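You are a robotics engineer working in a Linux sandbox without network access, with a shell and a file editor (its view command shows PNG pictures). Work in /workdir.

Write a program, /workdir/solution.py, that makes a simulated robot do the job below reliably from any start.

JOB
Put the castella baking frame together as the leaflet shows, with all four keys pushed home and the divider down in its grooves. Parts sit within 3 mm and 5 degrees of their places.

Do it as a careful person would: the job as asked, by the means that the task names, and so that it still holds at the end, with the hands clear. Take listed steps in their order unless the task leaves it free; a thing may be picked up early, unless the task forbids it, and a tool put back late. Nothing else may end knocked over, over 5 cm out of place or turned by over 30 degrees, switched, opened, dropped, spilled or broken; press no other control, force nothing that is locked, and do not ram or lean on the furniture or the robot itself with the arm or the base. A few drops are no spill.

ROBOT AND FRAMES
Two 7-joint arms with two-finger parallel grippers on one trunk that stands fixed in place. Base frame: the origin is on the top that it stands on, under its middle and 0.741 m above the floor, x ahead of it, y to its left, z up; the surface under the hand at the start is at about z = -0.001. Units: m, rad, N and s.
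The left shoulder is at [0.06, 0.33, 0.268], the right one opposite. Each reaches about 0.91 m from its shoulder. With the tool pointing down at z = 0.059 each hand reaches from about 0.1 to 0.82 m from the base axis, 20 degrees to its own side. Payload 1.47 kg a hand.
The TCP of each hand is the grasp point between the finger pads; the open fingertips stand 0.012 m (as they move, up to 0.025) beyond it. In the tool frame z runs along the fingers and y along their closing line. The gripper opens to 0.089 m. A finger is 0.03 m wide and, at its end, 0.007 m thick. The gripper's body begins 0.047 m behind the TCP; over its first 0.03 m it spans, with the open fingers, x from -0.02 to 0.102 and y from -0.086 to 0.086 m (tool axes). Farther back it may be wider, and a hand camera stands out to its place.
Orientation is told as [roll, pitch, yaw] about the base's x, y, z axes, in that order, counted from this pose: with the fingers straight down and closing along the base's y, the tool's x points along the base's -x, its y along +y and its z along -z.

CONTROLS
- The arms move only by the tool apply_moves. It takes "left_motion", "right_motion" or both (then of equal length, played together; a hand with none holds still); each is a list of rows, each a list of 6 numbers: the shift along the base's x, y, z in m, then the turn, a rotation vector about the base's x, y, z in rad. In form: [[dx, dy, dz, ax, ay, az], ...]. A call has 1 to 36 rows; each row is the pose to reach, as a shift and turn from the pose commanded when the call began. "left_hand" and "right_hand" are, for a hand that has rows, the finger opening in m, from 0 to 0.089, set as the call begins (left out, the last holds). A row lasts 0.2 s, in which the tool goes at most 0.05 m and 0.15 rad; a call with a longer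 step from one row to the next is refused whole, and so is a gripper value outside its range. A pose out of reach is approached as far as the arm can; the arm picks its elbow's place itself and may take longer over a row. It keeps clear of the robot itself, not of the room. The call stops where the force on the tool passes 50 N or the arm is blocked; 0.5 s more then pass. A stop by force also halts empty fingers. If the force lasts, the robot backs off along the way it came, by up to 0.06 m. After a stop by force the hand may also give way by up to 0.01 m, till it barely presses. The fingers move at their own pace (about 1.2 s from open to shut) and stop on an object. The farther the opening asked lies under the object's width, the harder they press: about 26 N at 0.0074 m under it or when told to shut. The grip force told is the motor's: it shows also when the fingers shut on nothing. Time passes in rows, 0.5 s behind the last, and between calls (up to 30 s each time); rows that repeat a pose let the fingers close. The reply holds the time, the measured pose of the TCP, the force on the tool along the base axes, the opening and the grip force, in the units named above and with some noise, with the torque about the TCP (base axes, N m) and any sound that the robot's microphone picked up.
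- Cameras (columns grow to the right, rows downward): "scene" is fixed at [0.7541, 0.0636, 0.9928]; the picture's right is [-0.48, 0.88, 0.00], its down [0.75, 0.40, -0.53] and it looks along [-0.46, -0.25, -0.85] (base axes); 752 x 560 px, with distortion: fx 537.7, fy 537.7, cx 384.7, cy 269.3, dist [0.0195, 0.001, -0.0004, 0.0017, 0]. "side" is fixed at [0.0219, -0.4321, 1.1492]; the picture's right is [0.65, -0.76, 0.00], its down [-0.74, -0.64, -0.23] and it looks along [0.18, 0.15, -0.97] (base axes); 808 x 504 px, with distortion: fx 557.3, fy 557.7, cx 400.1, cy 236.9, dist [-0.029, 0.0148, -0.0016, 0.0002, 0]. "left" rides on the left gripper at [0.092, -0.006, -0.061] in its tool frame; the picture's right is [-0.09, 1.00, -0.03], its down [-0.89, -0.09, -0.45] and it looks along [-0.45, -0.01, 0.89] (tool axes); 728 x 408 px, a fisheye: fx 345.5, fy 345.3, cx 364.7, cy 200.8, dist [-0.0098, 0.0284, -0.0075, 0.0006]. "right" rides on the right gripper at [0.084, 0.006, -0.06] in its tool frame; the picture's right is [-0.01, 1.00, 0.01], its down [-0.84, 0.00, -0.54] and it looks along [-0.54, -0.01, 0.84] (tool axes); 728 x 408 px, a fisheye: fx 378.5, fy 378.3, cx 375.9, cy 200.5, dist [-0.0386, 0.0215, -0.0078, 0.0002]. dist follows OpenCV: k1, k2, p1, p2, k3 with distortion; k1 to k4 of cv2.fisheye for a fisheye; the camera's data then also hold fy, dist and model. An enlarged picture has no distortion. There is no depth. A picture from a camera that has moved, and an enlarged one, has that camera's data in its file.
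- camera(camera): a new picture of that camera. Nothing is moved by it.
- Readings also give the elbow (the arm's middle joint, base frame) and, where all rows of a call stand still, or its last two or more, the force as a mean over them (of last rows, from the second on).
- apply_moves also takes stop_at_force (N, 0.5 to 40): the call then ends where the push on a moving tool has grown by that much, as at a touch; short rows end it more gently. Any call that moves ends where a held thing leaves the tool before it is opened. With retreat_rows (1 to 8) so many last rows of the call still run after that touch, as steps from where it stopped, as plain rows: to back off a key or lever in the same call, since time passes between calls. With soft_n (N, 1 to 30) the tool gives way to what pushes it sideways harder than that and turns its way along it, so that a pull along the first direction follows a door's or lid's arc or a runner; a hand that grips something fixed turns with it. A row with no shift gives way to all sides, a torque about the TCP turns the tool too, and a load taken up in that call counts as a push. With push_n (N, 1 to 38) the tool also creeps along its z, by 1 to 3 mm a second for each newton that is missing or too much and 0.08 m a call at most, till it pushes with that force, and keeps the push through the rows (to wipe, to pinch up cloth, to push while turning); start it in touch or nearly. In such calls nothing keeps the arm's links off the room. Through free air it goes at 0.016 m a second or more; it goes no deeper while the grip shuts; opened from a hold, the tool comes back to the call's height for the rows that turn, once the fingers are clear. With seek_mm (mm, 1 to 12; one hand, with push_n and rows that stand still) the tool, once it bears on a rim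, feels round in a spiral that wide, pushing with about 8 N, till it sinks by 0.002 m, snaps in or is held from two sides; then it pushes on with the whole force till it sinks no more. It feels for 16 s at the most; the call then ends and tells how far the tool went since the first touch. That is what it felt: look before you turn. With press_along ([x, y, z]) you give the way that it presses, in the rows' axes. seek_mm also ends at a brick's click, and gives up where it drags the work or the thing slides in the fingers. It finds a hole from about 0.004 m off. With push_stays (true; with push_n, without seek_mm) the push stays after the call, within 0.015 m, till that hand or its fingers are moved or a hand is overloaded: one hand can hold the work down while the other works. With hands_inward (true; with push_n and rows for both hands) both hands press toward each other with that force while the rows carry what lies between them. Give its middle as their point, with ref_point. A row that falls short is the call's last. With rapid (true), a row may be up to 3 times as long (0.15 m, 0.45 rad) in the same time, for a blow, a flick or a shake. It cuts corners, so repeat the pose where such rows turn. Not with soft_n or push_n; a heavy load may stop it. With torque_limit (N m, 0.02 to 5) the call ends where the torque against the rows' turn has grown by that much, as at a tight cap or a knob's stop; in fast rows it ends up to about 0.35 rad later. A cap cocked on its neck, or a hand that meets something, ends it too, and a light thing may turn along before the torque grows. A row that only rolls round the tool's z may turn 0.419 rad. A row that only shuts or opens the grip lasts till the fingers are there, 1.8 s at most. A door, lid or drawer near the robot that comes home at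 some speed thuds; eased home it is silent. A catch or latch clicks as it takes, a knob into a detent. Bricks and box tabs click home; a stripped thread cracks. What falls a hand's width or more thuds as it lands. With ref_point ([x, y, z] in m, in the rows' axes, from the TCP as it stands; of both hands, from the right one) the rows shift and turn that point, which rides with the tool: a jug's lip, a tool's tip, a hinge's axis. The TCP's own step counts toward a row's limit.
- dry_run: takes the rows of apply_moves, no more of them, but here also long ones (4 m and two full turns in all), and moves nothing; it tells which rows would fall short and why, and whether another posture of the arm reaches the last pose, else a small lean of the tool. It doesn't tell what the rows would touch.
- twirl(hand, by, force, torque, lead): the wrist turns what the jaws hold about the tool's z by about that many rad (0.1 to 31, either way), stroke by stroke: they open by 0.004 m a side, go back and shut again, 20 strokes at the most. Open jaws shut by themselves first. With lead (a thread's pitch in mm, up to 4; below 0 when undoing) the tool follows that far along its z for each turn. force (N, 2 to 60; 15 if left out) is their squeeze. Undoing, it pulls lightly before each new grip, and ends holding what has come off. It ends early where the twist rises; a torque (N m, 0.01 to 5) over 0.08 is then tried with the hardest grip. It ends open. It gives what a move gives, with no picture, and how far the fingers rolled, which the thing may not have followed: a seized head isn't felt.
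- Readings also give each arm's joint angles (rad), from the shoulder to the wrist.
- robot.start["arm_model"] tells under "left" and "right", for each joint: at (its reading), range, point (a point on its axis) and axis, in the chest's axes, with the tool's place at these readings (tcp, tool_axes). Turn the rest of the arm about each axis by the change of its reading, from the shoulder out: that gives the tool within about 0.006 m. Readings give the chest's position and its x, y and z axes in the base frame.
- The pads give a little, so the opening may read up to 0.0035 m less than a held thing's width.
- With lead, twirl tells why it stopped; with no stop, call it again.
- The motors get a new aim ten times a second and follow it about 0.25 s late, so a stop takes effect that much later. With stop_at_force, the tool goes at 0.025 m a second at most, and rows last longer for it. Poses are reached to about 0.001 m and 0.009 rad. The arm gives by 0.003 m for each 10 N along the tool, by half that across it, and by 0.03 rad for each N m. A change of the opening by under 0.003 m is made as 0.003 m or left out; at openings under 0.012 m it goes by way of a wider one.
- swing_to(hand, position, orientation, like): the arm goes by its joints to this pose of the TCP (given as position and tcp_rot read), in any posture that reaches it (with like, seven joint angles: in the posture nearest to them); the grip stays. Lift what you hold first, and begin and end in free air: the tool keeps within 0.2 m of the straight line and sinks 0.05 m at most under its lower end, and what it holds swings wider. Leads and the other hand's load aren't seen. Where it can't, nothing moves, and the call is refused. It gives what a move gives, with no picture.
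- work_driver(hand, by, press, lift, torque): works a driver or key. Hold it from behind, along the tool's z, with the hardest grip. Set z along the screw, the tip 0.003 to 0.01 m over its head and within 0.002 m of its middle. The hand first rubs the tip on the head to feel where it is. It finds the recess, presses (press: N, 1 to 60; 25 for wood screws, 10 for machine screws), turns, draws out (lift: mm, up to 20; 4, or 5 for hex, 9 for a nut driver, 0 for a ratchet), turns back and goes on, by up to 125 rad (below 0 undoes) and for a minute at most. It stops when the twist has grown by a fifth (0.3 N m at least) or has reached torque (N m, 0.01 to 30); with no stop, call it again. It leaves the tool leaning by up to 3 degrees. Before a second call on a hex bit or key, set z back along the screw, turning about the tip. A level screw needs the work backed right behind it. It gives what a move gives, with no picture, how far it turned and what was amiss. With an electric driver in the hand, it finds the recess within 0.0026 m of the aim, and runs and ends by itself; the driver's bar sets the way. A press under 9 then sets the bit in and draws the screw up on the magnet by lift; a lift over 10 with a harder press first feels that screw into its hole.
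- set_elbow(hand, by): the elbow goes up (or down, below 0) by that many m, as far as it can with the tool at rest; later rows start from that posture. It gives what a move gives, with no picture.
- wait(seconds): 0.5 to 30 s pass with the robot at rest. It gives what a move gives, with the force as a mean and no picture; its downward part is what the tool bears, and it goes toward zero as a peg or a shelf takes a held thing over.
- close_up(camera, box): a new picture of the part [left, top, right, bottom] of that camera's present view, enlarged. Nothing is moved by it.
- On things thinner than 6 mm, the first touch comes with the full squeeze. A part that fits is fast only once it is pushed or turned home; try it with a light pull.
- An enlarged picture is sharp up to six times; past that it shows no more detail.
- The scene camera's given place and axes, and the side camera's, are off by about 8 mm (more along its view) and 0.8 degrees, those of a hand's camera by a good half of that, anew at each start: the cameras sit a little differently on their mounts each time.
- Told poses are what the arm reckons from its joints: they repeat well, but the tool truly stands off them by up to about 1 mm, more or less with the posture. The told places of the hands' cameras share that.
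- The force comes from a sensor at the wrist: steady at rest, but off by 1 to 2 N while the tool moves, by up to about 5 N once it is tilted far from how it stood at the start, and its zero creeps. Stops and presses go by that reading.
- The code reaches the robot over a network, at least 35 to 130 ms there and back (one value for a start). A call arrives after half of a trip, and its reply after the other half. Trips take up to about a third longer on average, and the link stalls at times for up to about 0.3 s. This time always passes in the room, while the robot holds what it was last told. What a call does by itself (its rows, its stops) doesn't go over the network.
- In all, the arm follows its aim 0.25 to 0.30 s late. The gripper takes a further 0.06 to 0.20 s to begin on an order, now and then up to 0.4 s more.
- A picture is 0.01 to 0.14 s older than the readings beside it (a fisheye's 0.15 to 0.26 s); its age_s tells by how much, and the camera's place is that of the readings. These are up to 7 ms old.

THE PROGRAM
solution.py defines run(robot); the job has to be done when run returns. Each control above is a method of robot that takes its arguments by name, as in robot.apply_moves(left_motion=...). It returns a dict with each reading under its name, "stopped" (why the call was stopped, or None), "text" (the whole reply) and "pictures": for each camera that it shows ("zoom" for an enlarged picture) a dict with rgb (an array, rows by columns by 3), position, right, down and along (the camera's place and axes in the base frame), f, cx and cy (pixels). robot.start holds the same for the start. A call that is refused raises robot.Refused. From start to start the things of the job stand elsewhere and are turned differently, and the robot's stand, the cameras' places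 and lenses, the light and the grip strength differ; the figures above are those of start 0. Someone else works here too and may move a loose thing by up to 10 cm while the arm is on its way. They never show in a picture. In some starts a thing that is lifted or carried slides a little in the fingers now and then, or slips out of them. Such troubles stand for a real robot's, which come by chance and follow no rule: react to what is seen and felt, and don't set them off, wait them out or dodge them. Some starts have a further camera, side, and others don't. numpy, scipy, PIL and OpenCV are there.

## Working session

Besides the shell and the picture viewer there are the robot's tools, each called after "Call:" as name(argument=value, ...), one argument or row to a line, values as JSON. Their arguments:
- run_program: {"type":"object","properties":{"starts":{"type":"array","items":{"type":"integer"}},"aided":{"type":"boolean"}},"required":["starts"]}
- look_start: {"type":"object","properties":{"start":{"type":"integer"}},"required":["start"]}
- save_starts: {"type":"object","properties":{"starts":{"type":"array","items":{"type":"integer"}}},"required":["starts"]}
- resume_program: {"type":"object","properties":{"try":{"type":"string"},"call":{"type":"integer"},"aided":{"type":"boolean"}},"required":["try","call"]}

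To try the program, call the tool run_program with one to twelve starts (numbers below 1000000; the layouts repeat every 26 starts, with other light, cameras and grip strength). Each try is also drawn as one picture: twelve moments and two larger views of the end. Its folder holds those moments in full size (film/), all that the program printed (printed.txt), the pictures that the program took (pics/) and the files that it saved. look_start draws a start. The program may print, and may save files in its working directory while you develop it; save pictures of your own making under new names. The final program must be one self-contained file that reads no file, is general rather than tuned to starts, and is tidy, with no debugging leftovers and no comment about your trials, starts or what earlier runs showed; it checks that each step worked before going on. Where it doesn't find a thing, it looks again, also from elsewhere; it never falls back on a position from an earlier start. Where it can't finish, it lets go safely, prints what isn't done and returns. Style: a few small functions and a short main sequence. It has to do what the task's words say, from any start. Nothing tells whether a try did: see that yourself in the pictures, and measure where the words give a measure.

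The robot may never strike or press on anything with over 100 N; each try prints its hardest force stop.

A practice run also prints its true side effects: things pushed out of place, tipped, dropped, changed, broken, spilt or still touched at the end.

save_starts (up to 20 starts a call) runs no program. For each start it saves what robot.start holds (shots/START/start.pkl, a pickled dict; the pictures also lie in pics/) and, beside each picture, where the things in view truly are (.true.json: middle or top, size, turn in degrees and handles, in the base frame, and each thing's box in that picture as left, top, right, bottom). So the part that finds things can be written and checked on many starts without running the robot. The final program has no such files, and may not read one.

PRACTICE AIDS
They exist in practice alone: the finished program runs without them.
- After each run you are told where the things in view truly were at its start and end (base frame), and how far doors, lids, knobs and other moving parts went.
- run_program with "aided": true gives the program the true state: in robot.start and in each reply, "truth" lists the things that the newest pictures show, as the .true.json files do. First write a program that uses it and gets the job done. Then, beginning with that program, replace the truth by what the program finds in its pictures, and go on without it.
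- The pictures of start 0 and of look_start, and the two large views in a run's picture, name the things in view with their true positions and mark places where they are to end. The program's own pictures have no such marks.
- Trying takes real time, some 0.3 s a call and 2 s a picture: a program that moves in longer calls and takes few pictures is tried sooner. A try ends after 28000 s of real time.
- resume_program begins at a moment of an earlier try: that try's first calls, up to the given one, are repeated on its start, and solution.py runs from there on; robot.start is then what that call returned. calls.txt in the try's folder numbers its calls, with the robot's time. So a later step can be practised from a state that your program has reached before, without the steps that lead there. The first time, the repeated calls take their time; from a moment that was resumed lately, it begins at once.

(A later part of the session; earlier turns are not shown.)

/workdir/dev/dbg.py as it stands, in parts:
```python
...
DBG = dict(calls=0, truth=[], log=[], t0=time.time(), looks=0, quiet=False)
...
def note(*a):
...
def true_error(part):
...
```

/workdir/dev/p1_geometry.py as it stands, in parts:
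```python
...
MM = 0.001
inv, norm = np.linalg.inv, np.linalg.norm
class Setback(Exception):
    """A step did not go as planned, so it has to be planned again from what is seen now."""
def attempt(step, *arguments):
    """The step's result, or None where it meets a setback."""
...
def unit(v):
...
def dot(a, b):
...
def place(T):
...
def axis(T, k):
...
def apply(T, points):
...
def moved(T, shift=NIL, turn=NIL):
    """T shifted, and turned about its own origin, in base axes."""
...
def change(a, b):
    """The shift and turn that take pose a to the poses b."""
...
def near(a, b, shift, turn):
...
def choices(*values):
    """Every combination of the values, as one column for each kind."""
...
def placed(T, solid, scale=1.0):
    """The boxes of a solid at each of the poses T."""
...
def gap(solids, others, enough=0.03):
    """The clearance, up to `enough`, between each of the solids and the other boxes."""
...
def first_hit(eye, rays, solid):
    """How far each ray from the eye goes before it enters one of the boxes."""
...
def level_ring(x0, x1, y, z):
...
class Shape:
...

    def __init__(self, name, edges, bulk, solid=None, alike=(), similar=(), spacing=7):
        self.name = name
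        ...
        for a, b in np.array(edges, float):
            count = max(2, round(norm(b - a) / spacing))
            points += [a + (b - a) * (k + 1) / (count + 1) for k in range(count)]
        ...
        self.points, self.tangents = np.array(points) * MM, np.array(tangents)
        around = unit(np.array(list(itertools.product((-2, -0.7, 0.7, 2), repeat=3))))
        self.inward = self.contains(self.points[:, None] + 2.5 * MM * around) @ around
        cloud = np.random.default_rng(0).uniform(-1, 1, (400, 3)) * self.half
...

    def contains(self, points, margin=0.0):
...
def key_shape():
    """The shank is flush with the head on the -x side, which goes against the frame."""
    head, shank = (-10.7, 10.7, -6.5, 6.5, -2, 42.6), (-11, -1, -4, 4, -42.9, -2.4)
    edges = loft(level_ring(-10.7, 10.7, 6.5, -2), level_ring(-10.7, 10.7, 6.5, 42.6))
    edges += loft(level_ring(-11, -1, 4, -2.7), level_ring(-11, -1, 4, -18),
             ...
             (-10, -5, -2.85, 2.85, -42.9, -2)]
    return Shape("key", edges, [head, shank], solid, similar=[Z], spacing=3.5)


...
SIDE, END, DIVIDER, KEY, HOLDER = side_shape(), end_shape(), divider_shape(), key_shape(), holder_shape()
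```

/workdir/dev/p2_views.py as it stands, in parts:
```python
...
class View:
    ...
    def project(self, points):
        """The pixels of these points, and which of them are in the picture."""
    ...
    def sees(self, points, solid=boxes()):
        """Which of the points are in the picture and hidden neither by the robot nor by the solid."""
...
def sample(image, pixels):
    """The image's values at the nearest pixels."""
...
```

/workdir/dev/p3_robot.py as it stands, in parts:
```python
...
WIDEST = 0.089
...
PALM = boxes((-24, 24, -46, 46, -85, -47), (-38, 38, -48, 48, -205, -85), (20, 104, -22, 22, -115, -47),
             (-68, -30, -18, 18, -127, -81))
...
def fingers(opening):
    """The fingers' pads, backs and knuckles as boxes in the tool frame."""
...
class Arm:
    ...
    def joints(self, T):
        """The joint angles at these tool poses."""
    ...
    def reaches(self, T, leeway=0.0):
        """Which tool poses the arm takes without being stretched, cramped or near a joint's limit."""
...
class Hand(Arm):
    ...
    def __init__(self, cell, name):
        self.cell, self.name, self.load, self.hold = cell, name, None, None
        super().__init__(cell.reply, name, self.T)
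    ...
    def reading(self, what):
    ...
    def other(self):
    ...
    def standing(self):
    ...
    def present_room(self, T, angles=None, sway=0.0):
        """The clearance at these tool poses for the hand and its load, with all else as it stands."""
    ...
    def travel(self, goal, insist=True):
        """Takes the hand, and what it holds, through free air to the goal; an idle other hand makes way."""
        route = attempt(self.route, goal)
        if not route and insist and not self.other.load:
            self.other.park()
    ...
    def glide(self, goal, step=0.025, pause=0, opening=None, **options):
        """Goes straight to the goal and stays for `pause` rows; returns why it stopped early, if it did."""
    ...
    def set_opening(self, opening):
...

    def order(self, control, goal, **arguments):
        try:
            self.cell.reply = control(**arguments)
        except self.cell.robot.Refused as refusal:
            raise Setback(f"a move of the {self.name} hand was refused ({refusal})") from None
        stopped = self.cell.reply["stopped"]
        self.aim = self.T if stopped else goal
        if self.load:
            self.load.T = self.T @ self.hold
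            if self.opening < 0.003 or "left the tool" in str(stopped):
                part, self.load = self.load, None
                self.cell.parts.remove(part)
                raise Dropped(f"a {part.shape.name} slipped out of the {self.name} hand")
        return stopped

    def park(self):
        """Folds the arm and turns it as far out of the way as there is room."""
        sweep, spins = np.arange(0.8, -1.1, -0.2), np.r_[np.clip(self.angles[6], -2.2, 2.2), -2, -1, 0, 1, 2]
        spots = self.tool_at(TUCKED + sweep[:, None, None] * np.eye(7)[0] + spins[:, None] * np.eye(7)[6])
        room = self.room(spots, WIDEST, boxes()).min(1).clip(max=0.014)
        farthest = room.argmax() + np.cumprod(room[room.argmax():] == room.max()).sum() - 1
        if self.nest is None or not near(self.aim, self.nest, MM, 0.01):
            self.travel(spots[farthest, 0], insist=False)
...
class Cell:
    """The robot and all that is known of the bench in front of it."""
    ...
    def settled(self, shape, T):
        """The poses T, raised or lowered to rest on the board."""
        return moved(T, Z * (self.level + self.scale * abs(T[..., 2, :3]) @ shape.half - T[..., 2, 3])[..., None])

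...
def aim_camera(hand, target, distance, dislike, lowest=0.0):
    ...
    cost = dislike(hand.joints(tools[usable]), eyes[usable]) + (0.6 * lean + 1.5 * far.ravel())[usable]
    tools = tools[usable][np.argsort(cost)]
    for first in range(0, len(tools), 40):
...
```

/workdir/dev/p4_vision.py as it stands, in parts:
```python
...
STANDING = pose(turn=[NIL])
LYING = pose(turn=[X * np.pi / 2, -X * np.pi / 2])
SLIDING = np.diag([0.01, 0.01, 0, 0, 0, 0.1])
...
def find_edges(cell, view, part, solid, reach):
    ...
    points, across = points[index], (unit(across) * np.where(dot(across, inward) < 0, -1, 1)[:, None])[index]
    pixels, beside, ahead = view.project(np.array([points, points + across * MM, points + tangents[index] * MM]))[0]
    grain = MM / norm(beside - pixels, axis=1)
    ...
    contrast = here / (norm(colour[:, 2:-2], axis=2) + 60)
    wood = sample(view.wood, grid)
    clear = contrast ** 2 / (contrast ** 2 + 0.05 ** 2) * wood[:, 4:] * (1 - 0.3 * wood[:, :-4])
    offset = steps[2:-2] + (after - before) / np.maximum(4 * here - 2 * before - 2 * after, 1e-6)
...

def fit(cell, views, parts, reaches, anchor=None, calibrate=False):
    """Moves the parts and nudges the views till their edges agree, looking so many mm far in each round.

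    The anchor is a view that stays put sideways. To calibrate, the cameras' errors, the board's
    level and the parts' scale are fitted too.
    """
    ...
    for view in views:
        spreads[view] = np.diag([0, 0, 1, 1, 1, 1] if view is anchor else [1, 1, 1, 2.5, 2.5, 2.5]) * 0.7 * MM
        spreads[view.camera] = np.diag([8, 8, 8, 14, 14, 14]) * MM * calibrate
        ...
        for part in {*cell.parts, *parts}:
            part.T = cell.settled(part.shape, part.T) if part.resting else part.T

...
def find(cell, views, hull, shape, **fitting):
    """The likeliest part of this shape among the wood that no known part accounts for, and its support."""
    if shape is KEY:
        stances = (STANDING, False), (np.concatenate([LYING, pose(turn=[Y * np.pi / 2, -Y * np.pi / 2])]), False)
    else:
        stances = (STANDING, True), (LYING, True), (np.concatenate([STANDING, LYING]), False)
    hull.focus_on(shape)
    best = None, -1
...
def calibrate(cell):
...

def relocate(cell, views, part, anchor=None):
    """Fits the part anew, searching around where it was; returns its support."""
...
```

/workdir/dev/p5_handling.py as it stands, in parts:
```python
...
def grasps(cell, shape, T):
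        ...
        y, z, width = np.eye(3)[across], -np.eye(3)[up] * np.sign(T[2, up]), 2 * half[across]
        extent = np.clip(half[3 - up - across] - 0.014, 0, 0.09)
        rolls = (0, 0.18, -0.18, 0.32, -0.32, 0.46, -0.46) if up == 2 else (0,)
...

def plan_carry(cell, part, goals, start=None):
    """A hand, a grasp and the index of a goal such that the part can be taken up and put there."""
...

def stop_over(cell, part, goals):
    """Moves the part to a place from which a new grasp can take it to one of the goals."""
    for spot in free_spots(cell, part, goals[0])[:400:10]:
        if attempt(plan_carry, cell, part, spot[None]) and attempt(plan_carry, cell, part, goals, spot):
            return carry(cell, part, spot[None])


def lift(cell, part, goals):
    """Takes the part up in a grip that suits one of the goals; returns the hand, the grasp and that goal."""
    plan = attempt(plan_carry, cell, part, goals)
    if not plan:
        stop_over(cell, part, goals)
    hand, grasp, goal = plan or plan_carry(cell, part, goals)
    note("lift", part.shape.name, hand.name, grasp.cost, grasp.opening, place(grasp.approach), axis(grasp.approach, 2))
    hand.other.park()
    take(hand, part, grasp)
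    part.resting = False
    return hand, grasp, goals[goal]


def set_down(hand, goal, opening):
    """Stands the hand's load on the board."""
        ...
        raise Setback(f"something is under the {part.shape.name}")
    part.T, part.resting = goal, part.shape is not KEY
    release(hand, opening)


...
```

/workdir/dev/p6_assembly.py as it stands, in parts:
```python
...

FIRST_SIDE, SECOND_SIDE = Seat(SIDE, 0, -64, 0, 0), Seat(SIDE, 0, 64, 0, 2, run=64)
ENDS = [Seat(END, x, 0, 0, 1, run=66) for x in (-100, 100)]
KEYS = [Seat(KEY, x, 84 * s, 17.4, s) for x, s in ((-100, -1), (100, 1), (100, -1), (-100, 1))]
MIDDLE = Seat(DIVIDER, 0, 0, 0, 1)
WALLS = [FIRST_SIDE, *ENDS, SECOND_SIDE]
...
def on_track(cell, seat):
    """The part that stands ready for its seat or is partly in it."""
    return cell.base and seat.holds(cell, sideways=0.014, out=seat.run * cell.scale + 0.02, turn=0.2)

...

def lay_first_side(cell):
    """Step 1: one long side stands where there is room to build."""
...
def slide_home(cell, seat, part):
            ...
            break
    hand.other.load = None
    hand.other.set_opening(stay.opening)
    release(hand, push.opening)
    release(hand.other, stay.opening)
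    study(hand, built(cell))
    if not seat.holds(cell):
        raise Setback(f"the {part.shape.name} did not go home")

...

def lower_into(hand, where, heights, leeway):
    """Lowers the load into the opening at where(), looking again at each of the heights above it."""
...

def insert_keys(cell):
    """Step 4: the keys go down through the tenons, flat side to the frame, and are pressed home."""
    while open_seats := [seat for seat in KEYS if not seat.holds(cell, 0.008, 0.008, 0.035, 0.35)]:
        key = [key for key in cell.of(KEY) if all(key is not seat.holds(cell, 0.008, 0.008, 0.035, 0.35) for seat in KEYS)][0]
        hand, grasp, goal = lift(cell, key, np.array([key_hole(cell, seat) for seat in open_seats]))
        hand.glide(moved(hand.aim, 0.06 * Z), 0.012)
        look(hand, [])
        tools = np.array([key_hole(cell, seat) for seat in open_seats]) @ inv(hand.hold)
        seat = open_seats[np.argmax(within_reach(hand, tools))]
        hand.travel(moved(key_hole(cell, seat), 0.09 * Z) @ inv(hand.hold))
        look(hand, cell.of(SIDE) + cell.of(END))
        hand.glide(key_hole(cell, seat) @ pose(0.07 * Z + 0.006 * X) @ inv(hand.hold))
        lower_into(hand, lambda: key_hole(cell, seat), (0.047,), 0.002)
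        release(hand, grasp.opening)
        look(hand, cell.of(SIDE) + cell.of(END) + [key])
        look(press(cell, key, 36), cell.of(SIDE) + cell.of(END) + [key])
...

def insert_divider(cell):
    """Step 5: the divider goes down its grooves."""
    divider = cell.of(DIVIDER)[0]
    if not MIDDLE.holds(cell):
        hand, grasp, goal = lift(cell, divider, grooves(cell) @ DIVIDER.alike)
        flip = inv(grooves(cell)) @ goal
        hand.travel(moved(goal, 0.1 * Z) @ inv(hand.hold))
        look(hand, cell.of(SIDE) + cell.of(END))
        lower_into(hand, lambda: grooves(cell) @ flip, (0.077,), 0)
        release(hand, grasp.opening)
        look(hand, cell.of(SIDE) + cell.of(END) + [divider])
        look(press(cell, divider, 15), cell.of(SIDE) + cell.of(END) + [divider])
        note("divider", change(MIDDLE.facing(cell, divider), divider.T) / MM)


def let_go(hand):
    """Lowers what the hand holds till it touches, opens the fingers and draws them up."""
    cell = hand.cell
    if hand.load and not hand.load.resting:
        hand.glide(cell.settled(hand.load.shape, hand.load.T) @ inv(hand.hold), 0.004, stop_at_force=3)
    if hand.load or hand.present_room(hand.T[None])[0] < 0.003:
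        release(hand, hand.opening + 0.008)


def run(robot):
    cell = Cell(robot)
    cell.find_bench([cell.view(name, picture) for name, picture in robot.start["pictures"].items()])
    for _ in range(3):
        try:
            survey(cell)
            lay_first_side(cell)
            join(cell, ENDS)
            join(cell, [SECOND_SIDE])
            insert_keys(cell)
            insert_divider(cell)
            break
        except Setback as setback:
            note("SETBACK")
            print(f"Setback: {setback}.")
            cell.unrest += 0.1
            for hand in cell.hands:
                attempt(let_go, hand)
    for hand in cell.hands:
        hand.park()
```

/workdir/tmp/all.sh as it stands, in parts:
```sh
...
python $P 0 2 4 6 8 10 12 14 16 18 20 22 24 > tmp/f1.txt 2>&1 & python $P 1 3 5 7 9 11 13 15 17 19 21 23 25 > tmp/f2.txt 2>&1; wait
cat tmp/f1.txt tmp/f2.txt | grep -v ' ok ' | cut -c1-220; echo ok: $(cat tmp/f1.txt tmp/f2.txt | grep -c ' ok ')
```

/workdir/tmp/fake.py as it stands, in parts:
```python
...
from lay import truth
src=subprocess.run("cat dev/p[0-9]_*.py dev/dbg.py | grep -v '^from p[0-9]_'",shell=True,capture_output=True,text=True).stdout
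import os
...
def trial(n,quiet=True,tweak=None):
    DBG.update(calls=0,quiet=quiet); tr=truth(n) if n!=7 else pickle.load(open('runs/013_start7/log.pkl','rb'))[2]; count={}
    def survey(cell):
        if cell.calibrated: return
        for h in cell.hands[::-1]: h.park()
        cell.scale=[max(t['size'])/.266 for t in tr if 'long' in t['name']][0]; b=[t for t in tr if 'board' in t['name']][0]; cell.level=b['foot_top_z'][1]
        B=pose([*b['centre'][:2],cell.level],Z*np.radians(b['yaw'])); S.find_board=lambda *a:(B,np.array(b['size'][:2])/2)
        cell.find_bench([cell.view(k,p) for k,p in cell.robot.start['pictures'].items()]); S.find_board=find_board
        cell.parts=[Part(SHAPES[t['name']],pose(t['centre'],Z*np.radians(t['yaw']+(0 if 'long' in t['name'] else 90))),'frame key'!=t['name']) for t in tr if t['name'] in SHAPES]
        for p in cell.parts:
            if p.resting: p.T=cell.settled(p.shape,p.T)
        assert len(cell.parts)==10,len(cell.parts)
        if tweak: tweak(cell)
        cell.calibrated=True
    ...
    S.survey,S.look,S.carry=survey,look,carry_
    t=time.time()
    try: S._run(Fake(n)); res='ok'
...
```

View /workdir/tmp/a.jpg

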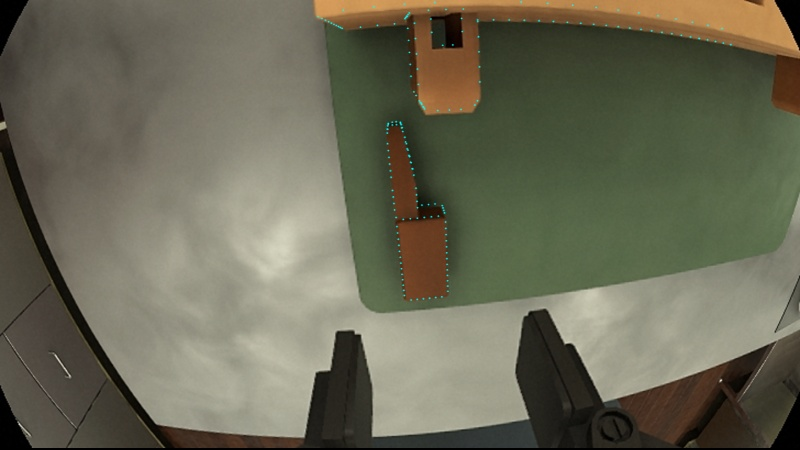

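```bash
cd /workdir && cat > /tmp/e4.py <<'EOF'
import sys; sys.path[:0]=['tmp']
from ed import *
# ---- shapes
sub(P1,'alike=(), similar=(), spacing=7):','alike=(), similar=(), spacing=7, bevel=0):')
sub(P1,'''        around = unit(''','''        self.bevels = bevel * MM * (abs(self.points - self.bulk[0, 3]) < self.bulk[0, 4] + 1e-6).all(1)
        around = unit(''')
sub(P1,'self.inward = self.contains(self.points[:, None] + 2.5 * MM * around) @ around','self.inward = unit(self.contains(self.points[:, None] + 2.5 * MM * around) @ around)')
sub(P1,'''(-10.7, 10.7, -6.5, 6.5, -2, 42.6), (-11, -1, -4, 4, -42.9, -2.4)''','''(-11, 11, -7, 7, -2.3, 42.9), (-11, -1, -4, 4, -42.9, -2.3)''')
sub(P1,'level_ring(-10.7, 10.7, 6.5, -2), level_ring(-10.7, 10.7, 6.5, 42.6)','level_ring(-11, 11, 7, -2.3), level_ring(-11, 11, 7, 42.9)')
sub(P1,'similar=[Z], spacing=3.5)','similar=[Z], spacing=3, bevel=1)')
sub(P1,'count = max(2, round(norm(b - a) / spacing))','count = max(2 + 2 * bevel, round(norm(b - a) / spacing))')
# ---- robot
sub(P3,'self.cell, self.name, self.load, self.hold = cell, name, None, None','self.cell, self.name = cell, name\n        self.load = self.hold = self.width = None')
fn(P3,'Hand.order','''
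    def order(self, control, goal, **arguments):
        try:
            self.cell.reply = control(**arguments)
        except self.cell.robot.Refused as refusal:
            raise Setback(f"a move of the {self.name} hand was refused ({refusal})") from None
        stopped = self.cell.reply["stopped"]
        self.aim = self.T if stopped else goal
        for hand in self.cell.hands:
            if hand.load:
                hand.check_load(lost=hand is self and "left the tool" in str(stopped))
        return stopped

    def check_load(self, lost=False):
        """Moves the load along with the hand, if the fingers still have it."""
        part = self.load
        way = change(part.T, self.T @ self.hold) * ([1, 1, 0, 0, 0, 1] if part.resting else 1)
        part.T = moved(part.T, way[:3], way[3:])
        if lost or self.opening < self.width - 0.004:
            self.load = None
            raise Setback(f"a {part.shape.name} slipped out of the {self.name} hand")
''')
fn(P3,'Dropped','')
sub(P3,'''        """The poses T, raised or lowered to rest on the board."""
        return moved(T, Z * (self.level + self.scale * abs(T[..., 2, :3]) @ shape.half - T[..., 2, 3])[..., None])''',
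'''        """The poses T, raised or lowered to rest on the board; an upright key rests in its holder."""
        height = abs(T[..., 2, :3]) @ shape.half + 0.0075 * (shape is KEY) * (T[..., 2, 2] > 0.99)
        return moved(T, Z * (self.level + self.scale * height - T[..., 2, 3])[..., None])''')
sub(P3,'tools = tools[usable][np.argsort(cost)]','tools = tools[usable][np.argsort(cost)[:np.isfinite(cost).sum()]]')
sub(P3,'''        route = attempt(self.route, goal)
''','''        if not self.reaches(goal, 0.12):
            raise Setback(f"the {self.name} hand cannot reach its goal")
        route = attempt(self.route, goal)
''')
# ---- vision
sub(P4,'''    pixels, beside, ahead = view.project(np.array([points''','''    outline = dot(across, inward[index]) > 0.7
    points += across * (part.shape.bevels[index] * outline * np.median(abs(across @ part.T[:3, :3]), 1))[:, None]
    pixels, beside, ahead = view.project(np.array([points''')
sub(P4,'''    wood = sample(view.wood, grid)
''','''    wood = np.maximum(sample(view.wood, grid), 0.7 * (part.shape is KEY) * (colour.max(2) < 70))
''')
sub(P4,'def fit(cell, views, parts, reaches, anchor=None, calibrate=False):','def fit(cell, views, parts, reaches, fixed=(), calibrate=False):')
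sub(P4,'''    The anchor is a view that stays put sideways. To calibrate, the cameras' errors, the board's
    level and the parts' scale are fitted too.''','''    The fixed views stay put. To calibrate, the cameras' errors, the board's level and the parts'
    scale are fitted too.''')
sub(P4,'np.diag([0, 0, 1, 1, 1, 1] if view is anchor else [1, 1, 1, 2.5, 2.5, 2.5]) * 0.7 * MM','np.diag([0.7, 0.7, 0.7, 1.8, 1.8, 1.8]) * MM * (view not in fixed)')
sub(P4,'part.T = cell.settled(part.shape, part.T) if part.resting else part.T','part.T = cell.settled(part.shape, part.T) if calibrate and part.resting else part.T')
sub(P4,'''    if shape is KEY:
        stances = (STANDING, False), (np.concatenate([LYING, pose(turn=[Y * np.pi / 2, -Y * np.pi / 2])]), False)
    else:
        stances = (STANDING, True), (LYING, True), (np.concatenate([STANDING, LYING]), False)
''','''    lying = LYING if shape is KEY else LYING[:2]
    stances = (STANDING, True), (lying, True), (np.concatenate([STANDING, lying]), False)
''')
sub(P4,'LYING = pose(turn=[X * np.pi / 2, -X * np.pi / 2])','LYING = pose(turn=np.array([X, -X, Y, -Y]) * np.pi / 2)')
fn(P4,'relocate','''
def relocate(cell, views, part):
    """Fits the part anew, searching around where it was."""
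    turns = part.shape.similar[:2 if part.shape is KEY else 1]
    spread = freedom(cell, part)
    guesses = moved(part.T, *np.split(cell.rng.normal(size=(400, 6)) @ spread.T, 2, 1))
    guesses = evolve((guesses[:, None] @ turns).reshape(-1, 4, 4), rating(cell, views, part.shape, place(part.T)),
                     part.shape, spread)
    trials, expected = [], part.T @ turns
    for part.T in [*expected, *guesses[:2]]:
        fit(cell, views, [part], (3, 2, 2, 1, 1), views)
        score, count = support(cell, views, part)
        surprise = norm(change(expected, part.T) @ np.linalg.pinv(spread).T, axis=1)
        trials.append((score * count / (count + 5) - 0.05 * surprise.min() - 0.02 * surprise.argmin(), part.T))
    note("    relocate", part.shape.name, [t[0] for t in trials])
    part.T = max(trials, key=lambda trial: trial[0])[1]


def refit(cell, views, parts, fixed=()):
    fit(cell, views, [part for part in parts if part.resting and part.shape is not KEY], (5, 4, 3, 2, 1), fixed)
    for part in parts:
        relocate(cell, views, part)
    fit(cell, views, parts, (2, 1, 1), fixed)
''')
fn(P4,'survey','''
def survey(cell):
    """Finds out where every part is."""
    if not cell.calibrated:
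        return calibrate(cell)
    views = overview(cell, 4)
    refit(cell, views, cell.parts)
    record(cell, views, cell.parts)
    cell.parts = [part for part in cell.parts if support(cell, views, part)[0] > CERTAIN + 0.08]
    take_stock(cell, views)
''')
fn(P4,'look','''
def look(hand, parts, watched=False):
    """Measures these parts and the hand's load with its camera, and with the other hand's if that is watching."""
    cell, load = hand.cell, hand.load
    views = [cell.picture(owner.name) for owner in (hand, hand.other)[:1 + watched]]
    parts = [part for part in cell.parts if part is load or part in parts and support(cell, views, part)[1] > 40]
    before = [part.T for part in parts]  # debug
    refit(cell, views, parts, views[:1])
    record(cell, views, parts, before)
    for part in parts if load else cell.parts:
        inside = apply(part.T, part.shape.inside * cell.scale)
        wood = sample(views[0].wood, views[0].project(inside[views[0].sees(inside, cell.furniture)])[0])
        if (support(cell, views, part)[0] < CERTAIN) if part in parts else (1 - wood).sum() > 0.4 * len(inside):
            raise Setback(f"a {part.shape.name} is not where it was")
    if load:
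        hand.hold = inv(hand.T) @ load.T


def watch(hand, spot):
    """Has the other hand look at the spot under this one from the side; returns whether it can."""
    cell, watcher = hand.cell, hand.other
    tools = moved(hand.aim, Z * np.c_[[-0.09, -0.045, 0]])
    swept = np.concatenate(hand.body(tools, hand.joints(tools), 0.04))
    screens = np.concatenate([hand.standing(), cell.solid(part for part in cell.parts if part is not hand.load)])

    def dislike(angles, eyes):
        body = watcher.body(eyes @ inv(watcher.bracket), angles, watcher.opening)
        free = np.isinf(first_hit(spot, -axis(eyes, 2), screens)) & (gap(body, swept, 0.025) >= 0.025)
        return np.where(free, 0.05 * norm(angles - watcher.angles, axis=1) - 4 * abs(axis(eyes, 2) @ axis(hand.aim, 1)), np.inf)

    return aim_camera(watcher, spot, 0.2, dislike)
''')
# ---- handling
sub(P5,'extent = np.clip(half[3 - up - across] - 0.014, 0, 0.09)','extent = np.clip(half[3 - up - across] - (0.014 if up == 2 else 0.004), 0, 0.09)')
fn(P5,'plan_carry','''
def free_grasps(hand, shape, T, obstacles):
    """The hand's grasps, square to the faces, that are in reach and free on a part at T."""
    every = grasps(hand.cell, shape, T)
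    every = pick(every, near(every.approach @ every.hold, np.eye(4), MM, 0.01))
    every = pick(every, within_reach(hand, T @ every.approach))
    return pick(every, room_from_above(hand, T @ every.approach, every.opening, obstacles) > 1.5 * MM)


def plan_carry(cell, part, goals, start=None):
    """A hand, a grasp and one of the goals such that the part can be taken up and put there."""
    start = part.T if start is None else start
    every = grasps(cell, part.shape, start)
    takes, puts = start @ every.approach, goals[:, None] @ inv(every.hold)
    others, plans = cell.bulk(p for p in cell.parts if p is not part), []
    for hand in cell.hands:
        obstacles = np.concatenate([others, hand.other.parked])
        usable = np.flatnonzero(within_reach(hand, takes))
        pairs = np.argwhere(within_reach(hand, puts[:, usable]).T)
        for first in range(0, len(pairs), 120):
            k, goal = usable[pairs[first:first + 120, 0]], pairs[first:first + 120, 1]
            room = room_from_above(hand, takes[k], every.opening[k],
                                   np.concatenate([obstacles, placed(start, part.shape.bulk, cell.scale)]))
            room = np.minimum(room, room_from_above(hand, puts[goal, k], every.opening[k], obstacles))
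            cost = every.cost[k] + 0.003 / room.clip(1e-6, 0.01) + (1 + puts[goal, k, 2, 2])
            best = np.argmin(cost)
            if room[best] > 0.8 * MM:
                plans.append((cost[best], hand, pick(every, k[best]), goals[goal[best]]))
                break
    if not plans:
        raise Setback(f"neither hand can take the {part.shape.name} to its place")
    return min(plans, key=lambda plan: plan[0])[1:]


def backed_off(approach):
    """Tool poses on the way out of a grasp, along the tool."""
    return approach[..., None, :, :] @ pose(-Z * HOVER * np.c_[[0, 0.5, 1]])


def meeting_place(cell, part, giver, give, receive):
    """A pose of the part, low over a free stretch of the board, at which the hands can hold it in these two grasps."""
    level = Rotation.align_vectors([-Z], [axis(give.approach + receive.approach, 2)])[0].as_rotvec()
    x, y, z, turn = choices(np.arange(-0.36, 0.37, 0.06), (-0.06, 0, 0.06), (0.07, 0.11, 0.16, 0.22), np.arange(0, 6.2, np.pi / 8))
    spots = cell.board @ pose(x * X + y * Y + z * Z, turn * Z) @ pose(turn=level)
    ways = {giver: backed_off(give.approach), giver.other: backed_off(receive.approach)}
    others = cell.bulk(p for p in cell.parts if p is not part)
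    for hand, way in ways.items():
        spots = spots[hand.reaches(spots[:, None] @ way, -0.1).all(1)]
        spots = spots[hand.room(spots[:, None] @ way, WIDEST, others).min(1) > 0.015]
    spots = spots[gap(placed(spots, part.shape.bulk, cell.scale), np.concatenate([others, cell.furniture, cell.ground])) > 0.025]
    below = gap(placed(cell.settled(part.shape, spots), part.shape.bulk, cell.scale), others, 0.1)
    for spot in spots[np.argsort(spots[:, 2, 3] - below)][:60]:
        a, b = (hand.body(spot @ way, hand.joints(spot @ way), 0.04) for hand, way in ways.items())
        if min(gap(a[:, -3:], b[0], 0.04).min(), gap(b[:, -3:], a[0], 0.04).min()) >= 0.04:
            return spot
    return None


def plan_hand_over(cell, part, goals):
    """A hand and its grasp to take the part up, the other's grasp to put it at a goal, where they meet, and that goal."""
    def grippers(every):
        return np.array([np.concatenate(placed(backed_off(approach), np.concatenate([fingers(opening), PALM])))
                         for approach, opening in zip(every.approach, every.opening)])

    others, pairs = cell.bulk(p for p in cell.parts if p is not part), []
    for giver in cell.hands:
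        gives = pick(free_grasps(giver, part.shape, part.T, others), slice(80))
        for goal in goals[:4 if len(gives.cost) else 0]:
            receives = pick(free_grasps(giver.other, part.shape, goal, others), slice(80))
            receiving = grippers(receives)
            for k, giving in enumerate(grippers(gives) if len(receiving) else ()):
                room = gap(receiving, giving, 0.02)
                pairs += [(gives.cost[k] + receives.cost[j] + 0.01 / room[j], giver, pick(gives, k), pick(receives, j), goal)
                          for j in np.flatnonzero(room > 0.003)]
    for _, giver, give, receive, goal in sorted(pairs, key=lambda pair: pair[0])[:30]:
        if (spot := meeting_place(cell, part, giver, give, receive)) is not None:
            return giver, give, receive, spot, goal
    raise Setback(f"the {part.shape.name} cannot be passed from hand to hand")
''')
fn(P5,'take','''
def take(hand, part, grasp, back=Z):
    """Looks at the part from close by, moves in around it and grips it."""
    if abs(hand.opening - grasp.opening) > 0.002:
        hand.set_opening(grasp.opening)
    hand.travel(moved(part.T @ grasp.approach, HOVER * back))
    planned = part.T
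    look(hand, [part])
    if not near(planned @ part.shape.similar, part.T, 0.008, 0.2).any():
        raise Setback(f"the {part.shape.name} has been moved")
    part.T = min(part.T @ part.shape.similar, key=lambda T: norm(change(planned, T)))
    tool = part.T @ grasp.approach
    hand.glide(moved(tool, 0.04 * back), pause=1)
    if hand.glide(tool, stop_at_force=6) or not near(hand.T, tool, 0.003, 0.05):
        raise Setback(f"the fingers met something beside the {part.shape.name}")
    hand.set_opening(0)
    note("grip", part.shape.name, hand.opening, grasp.width, hand.reading("ft_force"))
    if not -0.004 < hand.opening - grasp.width < 0.002:
        hand.set_opening(grasp.opening)
        raise Setback(f"the fingers did not close on the {part.shape.name}")
    hand.load, hand.hold, hand.width = part, grasp.hold, hand.opening


def take_up(hand, part, grasp):
    note("lift", part.shape.name, hand.name, grasp.cost, grasp.opening, place(grasp.approach), axis(grasp.approach, 2))
    hand.other.park()
    take(hand, part, grasp)
    part.resting = False
    hand.check_load()
''')
fn(P5,'release','''
def withdraw(hand):
    """Draws the fingers straight up, clear of all the parts."""
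    hand.glide(moved(hand.aim, Z * max(hand.cell.level + 0.14 - hand.aim[2, 3], 0.02)), 0.015)


def release(hand, opening):
    hand.load = None
    hand.set_opening(opening)
''')
fn(P5,'stop_over','''
def stop_over(cell, part, goals):
    """Moves the part to a place from which a new grasp can take it to one of the goals."""
    for spot in free_spots(cell, part, goals[0])[:400:10]:
        if attempt(plan_carry, cell, part, spot[None]) and attempt(plan_carry, cell, part, goals, spot):
            return carry(cell, part, spot[None])


def hand_over(cell, part, goals):
    """One hand takes up a part that has fallen over and passes it, turned upright, to the other."""
    giver, give, receive, spot, goal = plan_hand_over(cell, part, goals)
    note("hand over", place(spot), place(receive.approach), axis(receive.approach, 2))
    take_up(giver, part, give)
    giver.travel(spot @ inv(giver.hold))
    look(giver, [])
    take(giver.other, part, receive, -axis(part.T @ receive.approach, 2))
    release(giver, give.opening)
    giver.glide(backed_off(giver.aim)[-1], 0.015)
    giver.park()
    return giver.other, receive, goal
''')
fn(P5,'lift','''
def lift(cell, part, goals):
    """Gets the part into a grip that suits one of the goals; returns the hand, the grasp and that goal."""
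    plan = attempt(plan_carry, cell, part, goals)
    if not plan and abs(part.T[2, 2]) < 0.9:
        return hand_over(cell, part, goals)
    if not plan:
        stop_over(cell, part, goals)
    hand, grasp, goal = plan or plan_carry(cell, part, goals)
    take_up(hand, part, grasp)
    return hand, grasp, goal
''')
sub(P5,'''    part.T, part.resting = goal, part.shape is not KEY
    release(hand, opening)
''','''    part.T, part.resting = goal, True
    release(hand, opening)
    withdraw(hand)
''')
fn(P5,'press','''
def let_go(hand):
    """Leaves what the hand holds on the nearest free place, and draws the hand up."""
    cell, part = hand.cell, hand.load
    if part and not part.resting:
        x, y = choices(np.linspace(-0.3, 0.3, 31), np.linspace(-0.3, 0.3, 31))
        spots = cell.settled(part.shape, moved(part.T, x * X + y * Y))
        tools = moved(spots, 0.03 * Z) @ inv(hand.hold)
        free = within_reach(hand, tools) & cell.on_board(place(spots), 0.04) & (hand.present_room(tools) > 0.025)
        attempt(set_down, hand, spots[np.argmin(np.hypot(x, y)[:, 0] + ~free)], hand.opening + 0.012)
    if hand.load and not part.resting:
        hand.glide(cell.settled(part.shape, part.T) @ inv(hand.hold), stop_at_force=3)
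    if hand.load:
        release(hand, hand.opening + 0.01)
    if hand.aim[2, 3] < cell.level + 0.135:
        withdraw(hand)
''')
# ---- assembly
fn(P6,'let_go','')
fn(P6,'Seat.__init__','''
    def __init__(self, shape, at, quarters, run=0, limits=(3, 2.5, 2, 0.06)):
        self.shape, self.at, self.turn = shape, np.array(at) * MM, Z * quarters * np.pi / 2
        self.run, self.limits = run * MM, limits
''')
fn(P6,'Seat.holds','''
    def holds(self, cell, limits=None):
        """The part that is within the limits (mm along, across and up the frame, and rad) of the seat, if any."""
        for part in cell.of(self.shape):
            way = change(self.facing(cell, part), part.T)
            if (np.r_[abs(way[:3] @ cell.base.T[:3, :3]) / MM, norm(way[3:])] < (limits or self.limits)).all():
                return part
        return None
''')
sub(P6,'''FIRST_SIDE, SECOND_SIDE = Seat(SIDE, 0, -64, 0, 0), Seat(SIDE, 0, 64, 0, 2, run=64)
ENDS = [Seat(END, x, 0, 0, 1, run=66) for x in (-100, 100)]
KEYS = [Seat(KEY, x, 84 * s, 17.4, s) for x, s in ((-100, -1), (100, 1), (100, -1), (-100, 1))]
MIDDLE = Seat(DIVIDER, 0, 0, 0, 1)''','''FIRST_SIDE = Seat(SIDE, (0, -64, 0), 0)
ENDS = [Seat(END, (x, 0, 0), 1, run=66) for x in (-100, 100)]
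SECOND_SIDE = Seat(SIDE, (0, 64, 0), 2, run=64, limits=(1.3, 2, 2, 0.02))
KEYS = [Seat(KEY, (x, 84 * s, 17.5), s, limits=(8, 8, 2, 0.2)) for x, s in ((-100, -1), (100, 1), (100, -1), (-100, 1))]
MIDDLE = Seat(DIVIDER, (0, 0, 0), 1, limits=(5, 5, 1.8, 0.1))''')
sub(P6,'seat.holds(cell, sideways=0.014, out=seat.run * cell.scale + 0.02, turn=0.2)','seat.holds(cell, (14, seat.run / MM + 24, 3, 0.2))')
sub(P6,'''    hand.other.load = None
    hand.other.set_opening(stay.opening)
    release(hand, push.opening)
    release(hand.other, stay.opening)
''','''    release(hand, push.opening)
    release(hand.other, stay.opening)
    withdraw(hand)
    withdraw(hand.other)
''')
fn(P6,'lay_first_side','''
def find_frame(cell):
    """Takes as the frame's first side the one with the most walls at it, once it has any."""
    def walls_at(side):
        side.T, cell.base = upright(side), side
        return len(built(cell)) + 0.1 * sum(bool(seat.holds(cell)) for seat in ENDS) + 0.05 * (side is former)

    former = cell.base
    if walls_at(max(cell.of(SIDE), key=walls_at)) < 2:
        cell.base = None


def lay_first_side(cell):
    """Step 1: one long side stands where there is room to build."""
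    if not cell.base:
        side, frame = plan_site(cell)
        if not near(FIRST_SIDE.pose(cell, frame), upright(side), MM, 0.01):
            make_room(cell, FIRST_SIDE, frame, side)
            carry(cell, side, FIRST_SIDE.pose(cell, frame)[None])
        side.T, cell.base = upright(side), side
''')
fn(P6,'lower_into','''
def lower_into(hand, seat, where, stages, opening):
    """Lowers the load to where(), through the stages (mm aside and above), and pushes it home; the other hand watches."""
    cell, part = hand.cell, hand.load

    def tool(aside, above):
        return moved(where() @ pose(aside * MM * X), above * MM * cell.scale * Z) @ inv(hand.hold)

    walls, (hover, mouth, entered) = built(cell), stages
    for _ in range(5):
        hand.travel(tool(*hover))
        watched = watch(hand, place(part.T) - part.shape.half[2] * Z)
        look(hand, walls, watched)
        note("aim", watched, change(hand.aim, tool(*hover)) / MM)
        if near(hand.aim, tool(*hover), 0.012, 0.15):
            hand.glide(tool(*hover), 0.004)
            if not any(hand.glide(tool(*stage), step, stop_at_force=5) for stage, step in ((mouth, 0.004), (entered, 0.0015))):
                break
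            note("blocked", change(where(), part.T) / MM, hand.reading("ft_force"))
            hand.glide(tool(*hover), 0.008)
    else:
        raise Setback(f"the {part.shape.name} does not enter its place")
    hand.glide(tool(0, -3), 0.003, stop_at_force=14)
    note("pushed", change(where(), part.T) / MM, hand.reading("ft_force"))
    release(hand, opening)
    hand.glide(moved(hand.aim, hover[1] * MM * Z), 0.015)
    look(hand, walls + [part], watched)
    note("seated", change(where(), part.T) / MM)
    if not seat.holds(cell):
        raise Setback(f"the {part.shape.name} did not go home")
    part.T, part.resting = where(), True
''')
fn(P6,'insert_keys','''
def insert_keys(cell):
    """Step 4: the keys go down through the tenons, flat side to the frame."""
    while open_seats := [seat for seat in KEYS if not seat.holds(cell)]:
        holes = np.array([key_hole(cell, seat) for seat in open_seats])
        spare = [key for key in cell.of(KEY) if all(key is not seat.holds(cell) for seat in KEYS)]
        key = min(spare, key=lambda key: norm(place(holes - key.T), axis=1).min() + cell.rng.exponential(cell.unrest))
        hand, grasp, _ = lift(cell, key, holes)
        hand.glide(moved(hand.aim, 0.06 * Z), 0.012)
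        look(hand, [])
        tools = holes @ inv(hand.hold)
        room = room_from_above(hand, tools, np.full(len(tools), grasp.opening), cell.bulk(p for p in cell.parts if p is not key))
        seat = open_seats[np.argmax(room.clip(max=0.004) + within_reach(hand, tools))]
        lower_into(hand, seat, lambda: key_hole(cell, seat), ((2, 72), (1, 45), (0.7, 31)), grasp.opening)
''')
fn(P6,'insert_divider','''
def insert_divider(cell):
    """Step 5: the divider goes down its grooves."""
    if not MIDDLE.holds(cell):
        hand, grasp, goal = lift(cell, cell.of(DIVIDER)[0], grooves(cell) @ DIVIDER.alike)
        flip = inv(grooves(cell)) @ goal
        lower_into(hand, MIDDLE, lambda: grooves(cell) @ flip, ((0, 84), (0, 74), (0, 60)), grasp.opening)


def undone(cell):
    """The names of the parts that are not in their places."""
    return [seat.shape.name for seat in (*WALLS, *KEYS, MIDDLE) if not (cell.base and seat.holds(cell))]
''')
fn(P6,'run','''
def run(robot):
    cell = Cell(robot)
    cell.find_bench([cell.view(name, picture) for name, picture in robot.start["pictures"].items()])
    for _ in range(7):
        try:
            survey(cell)
            find_frame(cell)
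            if not undone(cell):
                break
            lay_first_side(cell)
            join(cell, ENDS)
            join(cell, [SECOND_SIDE])
            insert_keys(cell)
            insert_divider(cell)
        except Setback as setback:
            note("SETBACK")
            print(f"Setback: {setback}.")
            cell.unrest += 0.03
            for hand in cell.hands:
                attempt(let_go, hand)
    for hand in cell.hands:
        attempt(hand.park)
    print(f"Not in place: {', '.join(undone(cell))}." if undone(cell) else "The frame is together.")
''')
fn('dev/dbg.py','record','''
def record(cell, views, parts, before=None):
    note('look', views[0].camera.name, len(views), 'pic', len(DBG['log']), 'view', views[-1].error / MM)
    for p, T in zip(parts, before or [p.T for p in parts]):
        note('    ', p.shape.name, 'moved', (change(T, p.T) / MM).round(1), 'sup %.2f/%d' % support(cell, views, p), 'err', true_error(p))
''')
EOF
python /tmp/e4.py; sed -i 's/for _ in range(7):/for _ in range(ROUNDS):/' dev/p6_assembly.py; sed -i 's/^WALLS = .*/&\nROUNDS = 7/' dev/p6_assembly.py; sed -i 's/    t=time.time()/    t=time.time(); S.ROUNDS=2/' tmp/fake.py; sed -i "s/grep -v ' ok '/grep -v 'is together' | grep -A1 -v ' ok '/" tmp/all.sh;  sed -i "s/grep -c ' ok '/grep -c 'is together'/" tmp/all.sh; bash tmp/all.sh
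```

```text
Setback: the key did not go home.
Setback: the key did not go home.
Not in place: key, key, key, key, divider.
0 ok calls 172 {'carry': 4, 'look': 28} cpu 6
Setback: the key did not go home.
Setback: the key did not go home.
Not in place: key, key, key, key, divider.
2 ok calls 159 {'carry': 4, 'look': 28} cpu 6
Setback: the key did not go home.
Setback: the key did not go home.
Not in place: key, key, key, key, divider.
4 ok calls 165 {'carry': 4, 'look': 28} cpu 7
Setback: the left hand has no clear way.
Setback: the left hand has no clear way.
Not in place: long side, short end, short end, long side, key, key, key, key, divider.
6 ok calls 2 {} cpu 1
Setback: the key did not go home.
Setback: the key did not go home.
Not in place: key, key, key, key, divider.
8 ok calls 168 {'carry': 4, 'look': 28} cpu 8
Setback: the key did not go home.
Setback: the key did not go home.
Not in place: key, key, key, key, divider.
10 ok calls 167 {'carry': 4, 'look': 28} cpu 9
Setback: the left hand has no clear way.
Setback: the left hand has no clear way.
Not in place: long side, key, key, key, key, divider.
12 ok calls 106 {'carry': 5, 'look': 16} cpu 7
Setback: the right hand has no clear way.
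Setback: the right hand has no clear way.
Not in place: long side, key, key, key, key, divider.
14 ok calls 135 {'carry': 4, 'look': 20} cpu 9
Setback: the key did not go home.
Setback: the key did not go home.
Not in place: key, key, key, key, divider.
16 ok calls 167 {'carry': 4, 'look': 28} cpu 8
Setback: the key did not go home.
Setback: the key did not go home.
Not in place: key, key, key, key, divider.
18 ok calls 172 {'carry': 4, 'look': 28} cpu 8
Setback: the key did not go home.
Setback: the key did not go home.
Not in place: key, key, key, key, divider.
20 ok calls 157 {'carry': 3, 'look': 26} cpu 7
Setback: the key did not go home.
Setback: the key did not go home.
Not in place: key, key, key, key, divider.
22 ok calls 184 {'carry': 4, 'look': 28} cpu 7
Setback: neither hand can take the long side to its place.
Setback: neither hand can take the long side to its place.
Not in place: long side, key, key, key, key, divider.
24 ok calls 88 {'carry': 5, 'look': 14} cpu 35
Setback: the key did not go home.
Setback: the key did not go home.
Not in place: key, key, key, key, divider.
1 ok calls 159 {'carry': 4, 'look': 28} cpu 8
Setback: the key did not go home.
Setback: the key did not go home.
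Not in place: key, key, key, key, divider.
3 ok calls 168 {'carry': 4, 'look': 28} cpu 6
Setback: the key did not go home.
Setback: the key did not go home.
Not in place: key, key, key, key, divider.
5 ok calls 165 {'carry': 4, 'look': 28} cpu 7
Setback: the key did not go home.
Setback: the key did not go home.
Not in place: key, key, key, key, divider.
7 ok calls 173 {'carry': 4, 'look': 28} cpu 9
Setback: the right hand has no clear way.
Setback: the right hand has no clear way.
Not in place: long side, key, key, key, key, divider.
9 ok calls 130 {'carry': 4, 'look': 20} cpu 7
Setback: the key did not go home.
Setback: the key did not go home.
Not in place: key, key, key, key, divider.
11 ok calls 165 {'carry': 4, 'look': 28} cpu 9
Setback: the key did not go home.
Setback: the key did not go home.
Not in place: key, key, key, key, divider.
13 ok calls 159 {'carry': 4, 'look': 28} cpu 6
Setback: the key did not go home.
Setback: the key did not go home.
Not in place: key, key, key, key, divider.
15 ok calls 147 {'carry': 3, 'look': 26} cpu 6
Setback: the key did not go home.
Setback: the key did not go home.
Not in place: key, key, key, key, divider.
17 ok calls 157 {'carry': 4, 'look': 28} cpu 7
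Setback: the left hand has no clear way.
Setback: the left hand has no clear way.
Not in place: long side, key, key, key, key, divider.
19 ok calls 116 {'carry': 3, 'look': 18} cpu 7
Setback: the right hand has no clear way.
Setback: the right hand has no clear way.
Not in place: short end, long side, key, key, key, key, divider.
21 ok calls 99 {'carry': 3, 'look': 14} cpu 7
Setback: the key did not go home.
Setback: the key did not go home.
Not in place: key, key, key, key, divider.
23 ok calls 170 {'carry': 4, 'look': 28} cpu 6
Setback: the key did not go home.
Setback: the key did not go home.
Not in place: key, key, key, key, divider.
25 ok calls 167 {'carry': 4, 'look': 28} cpu 7
ok: 0
```

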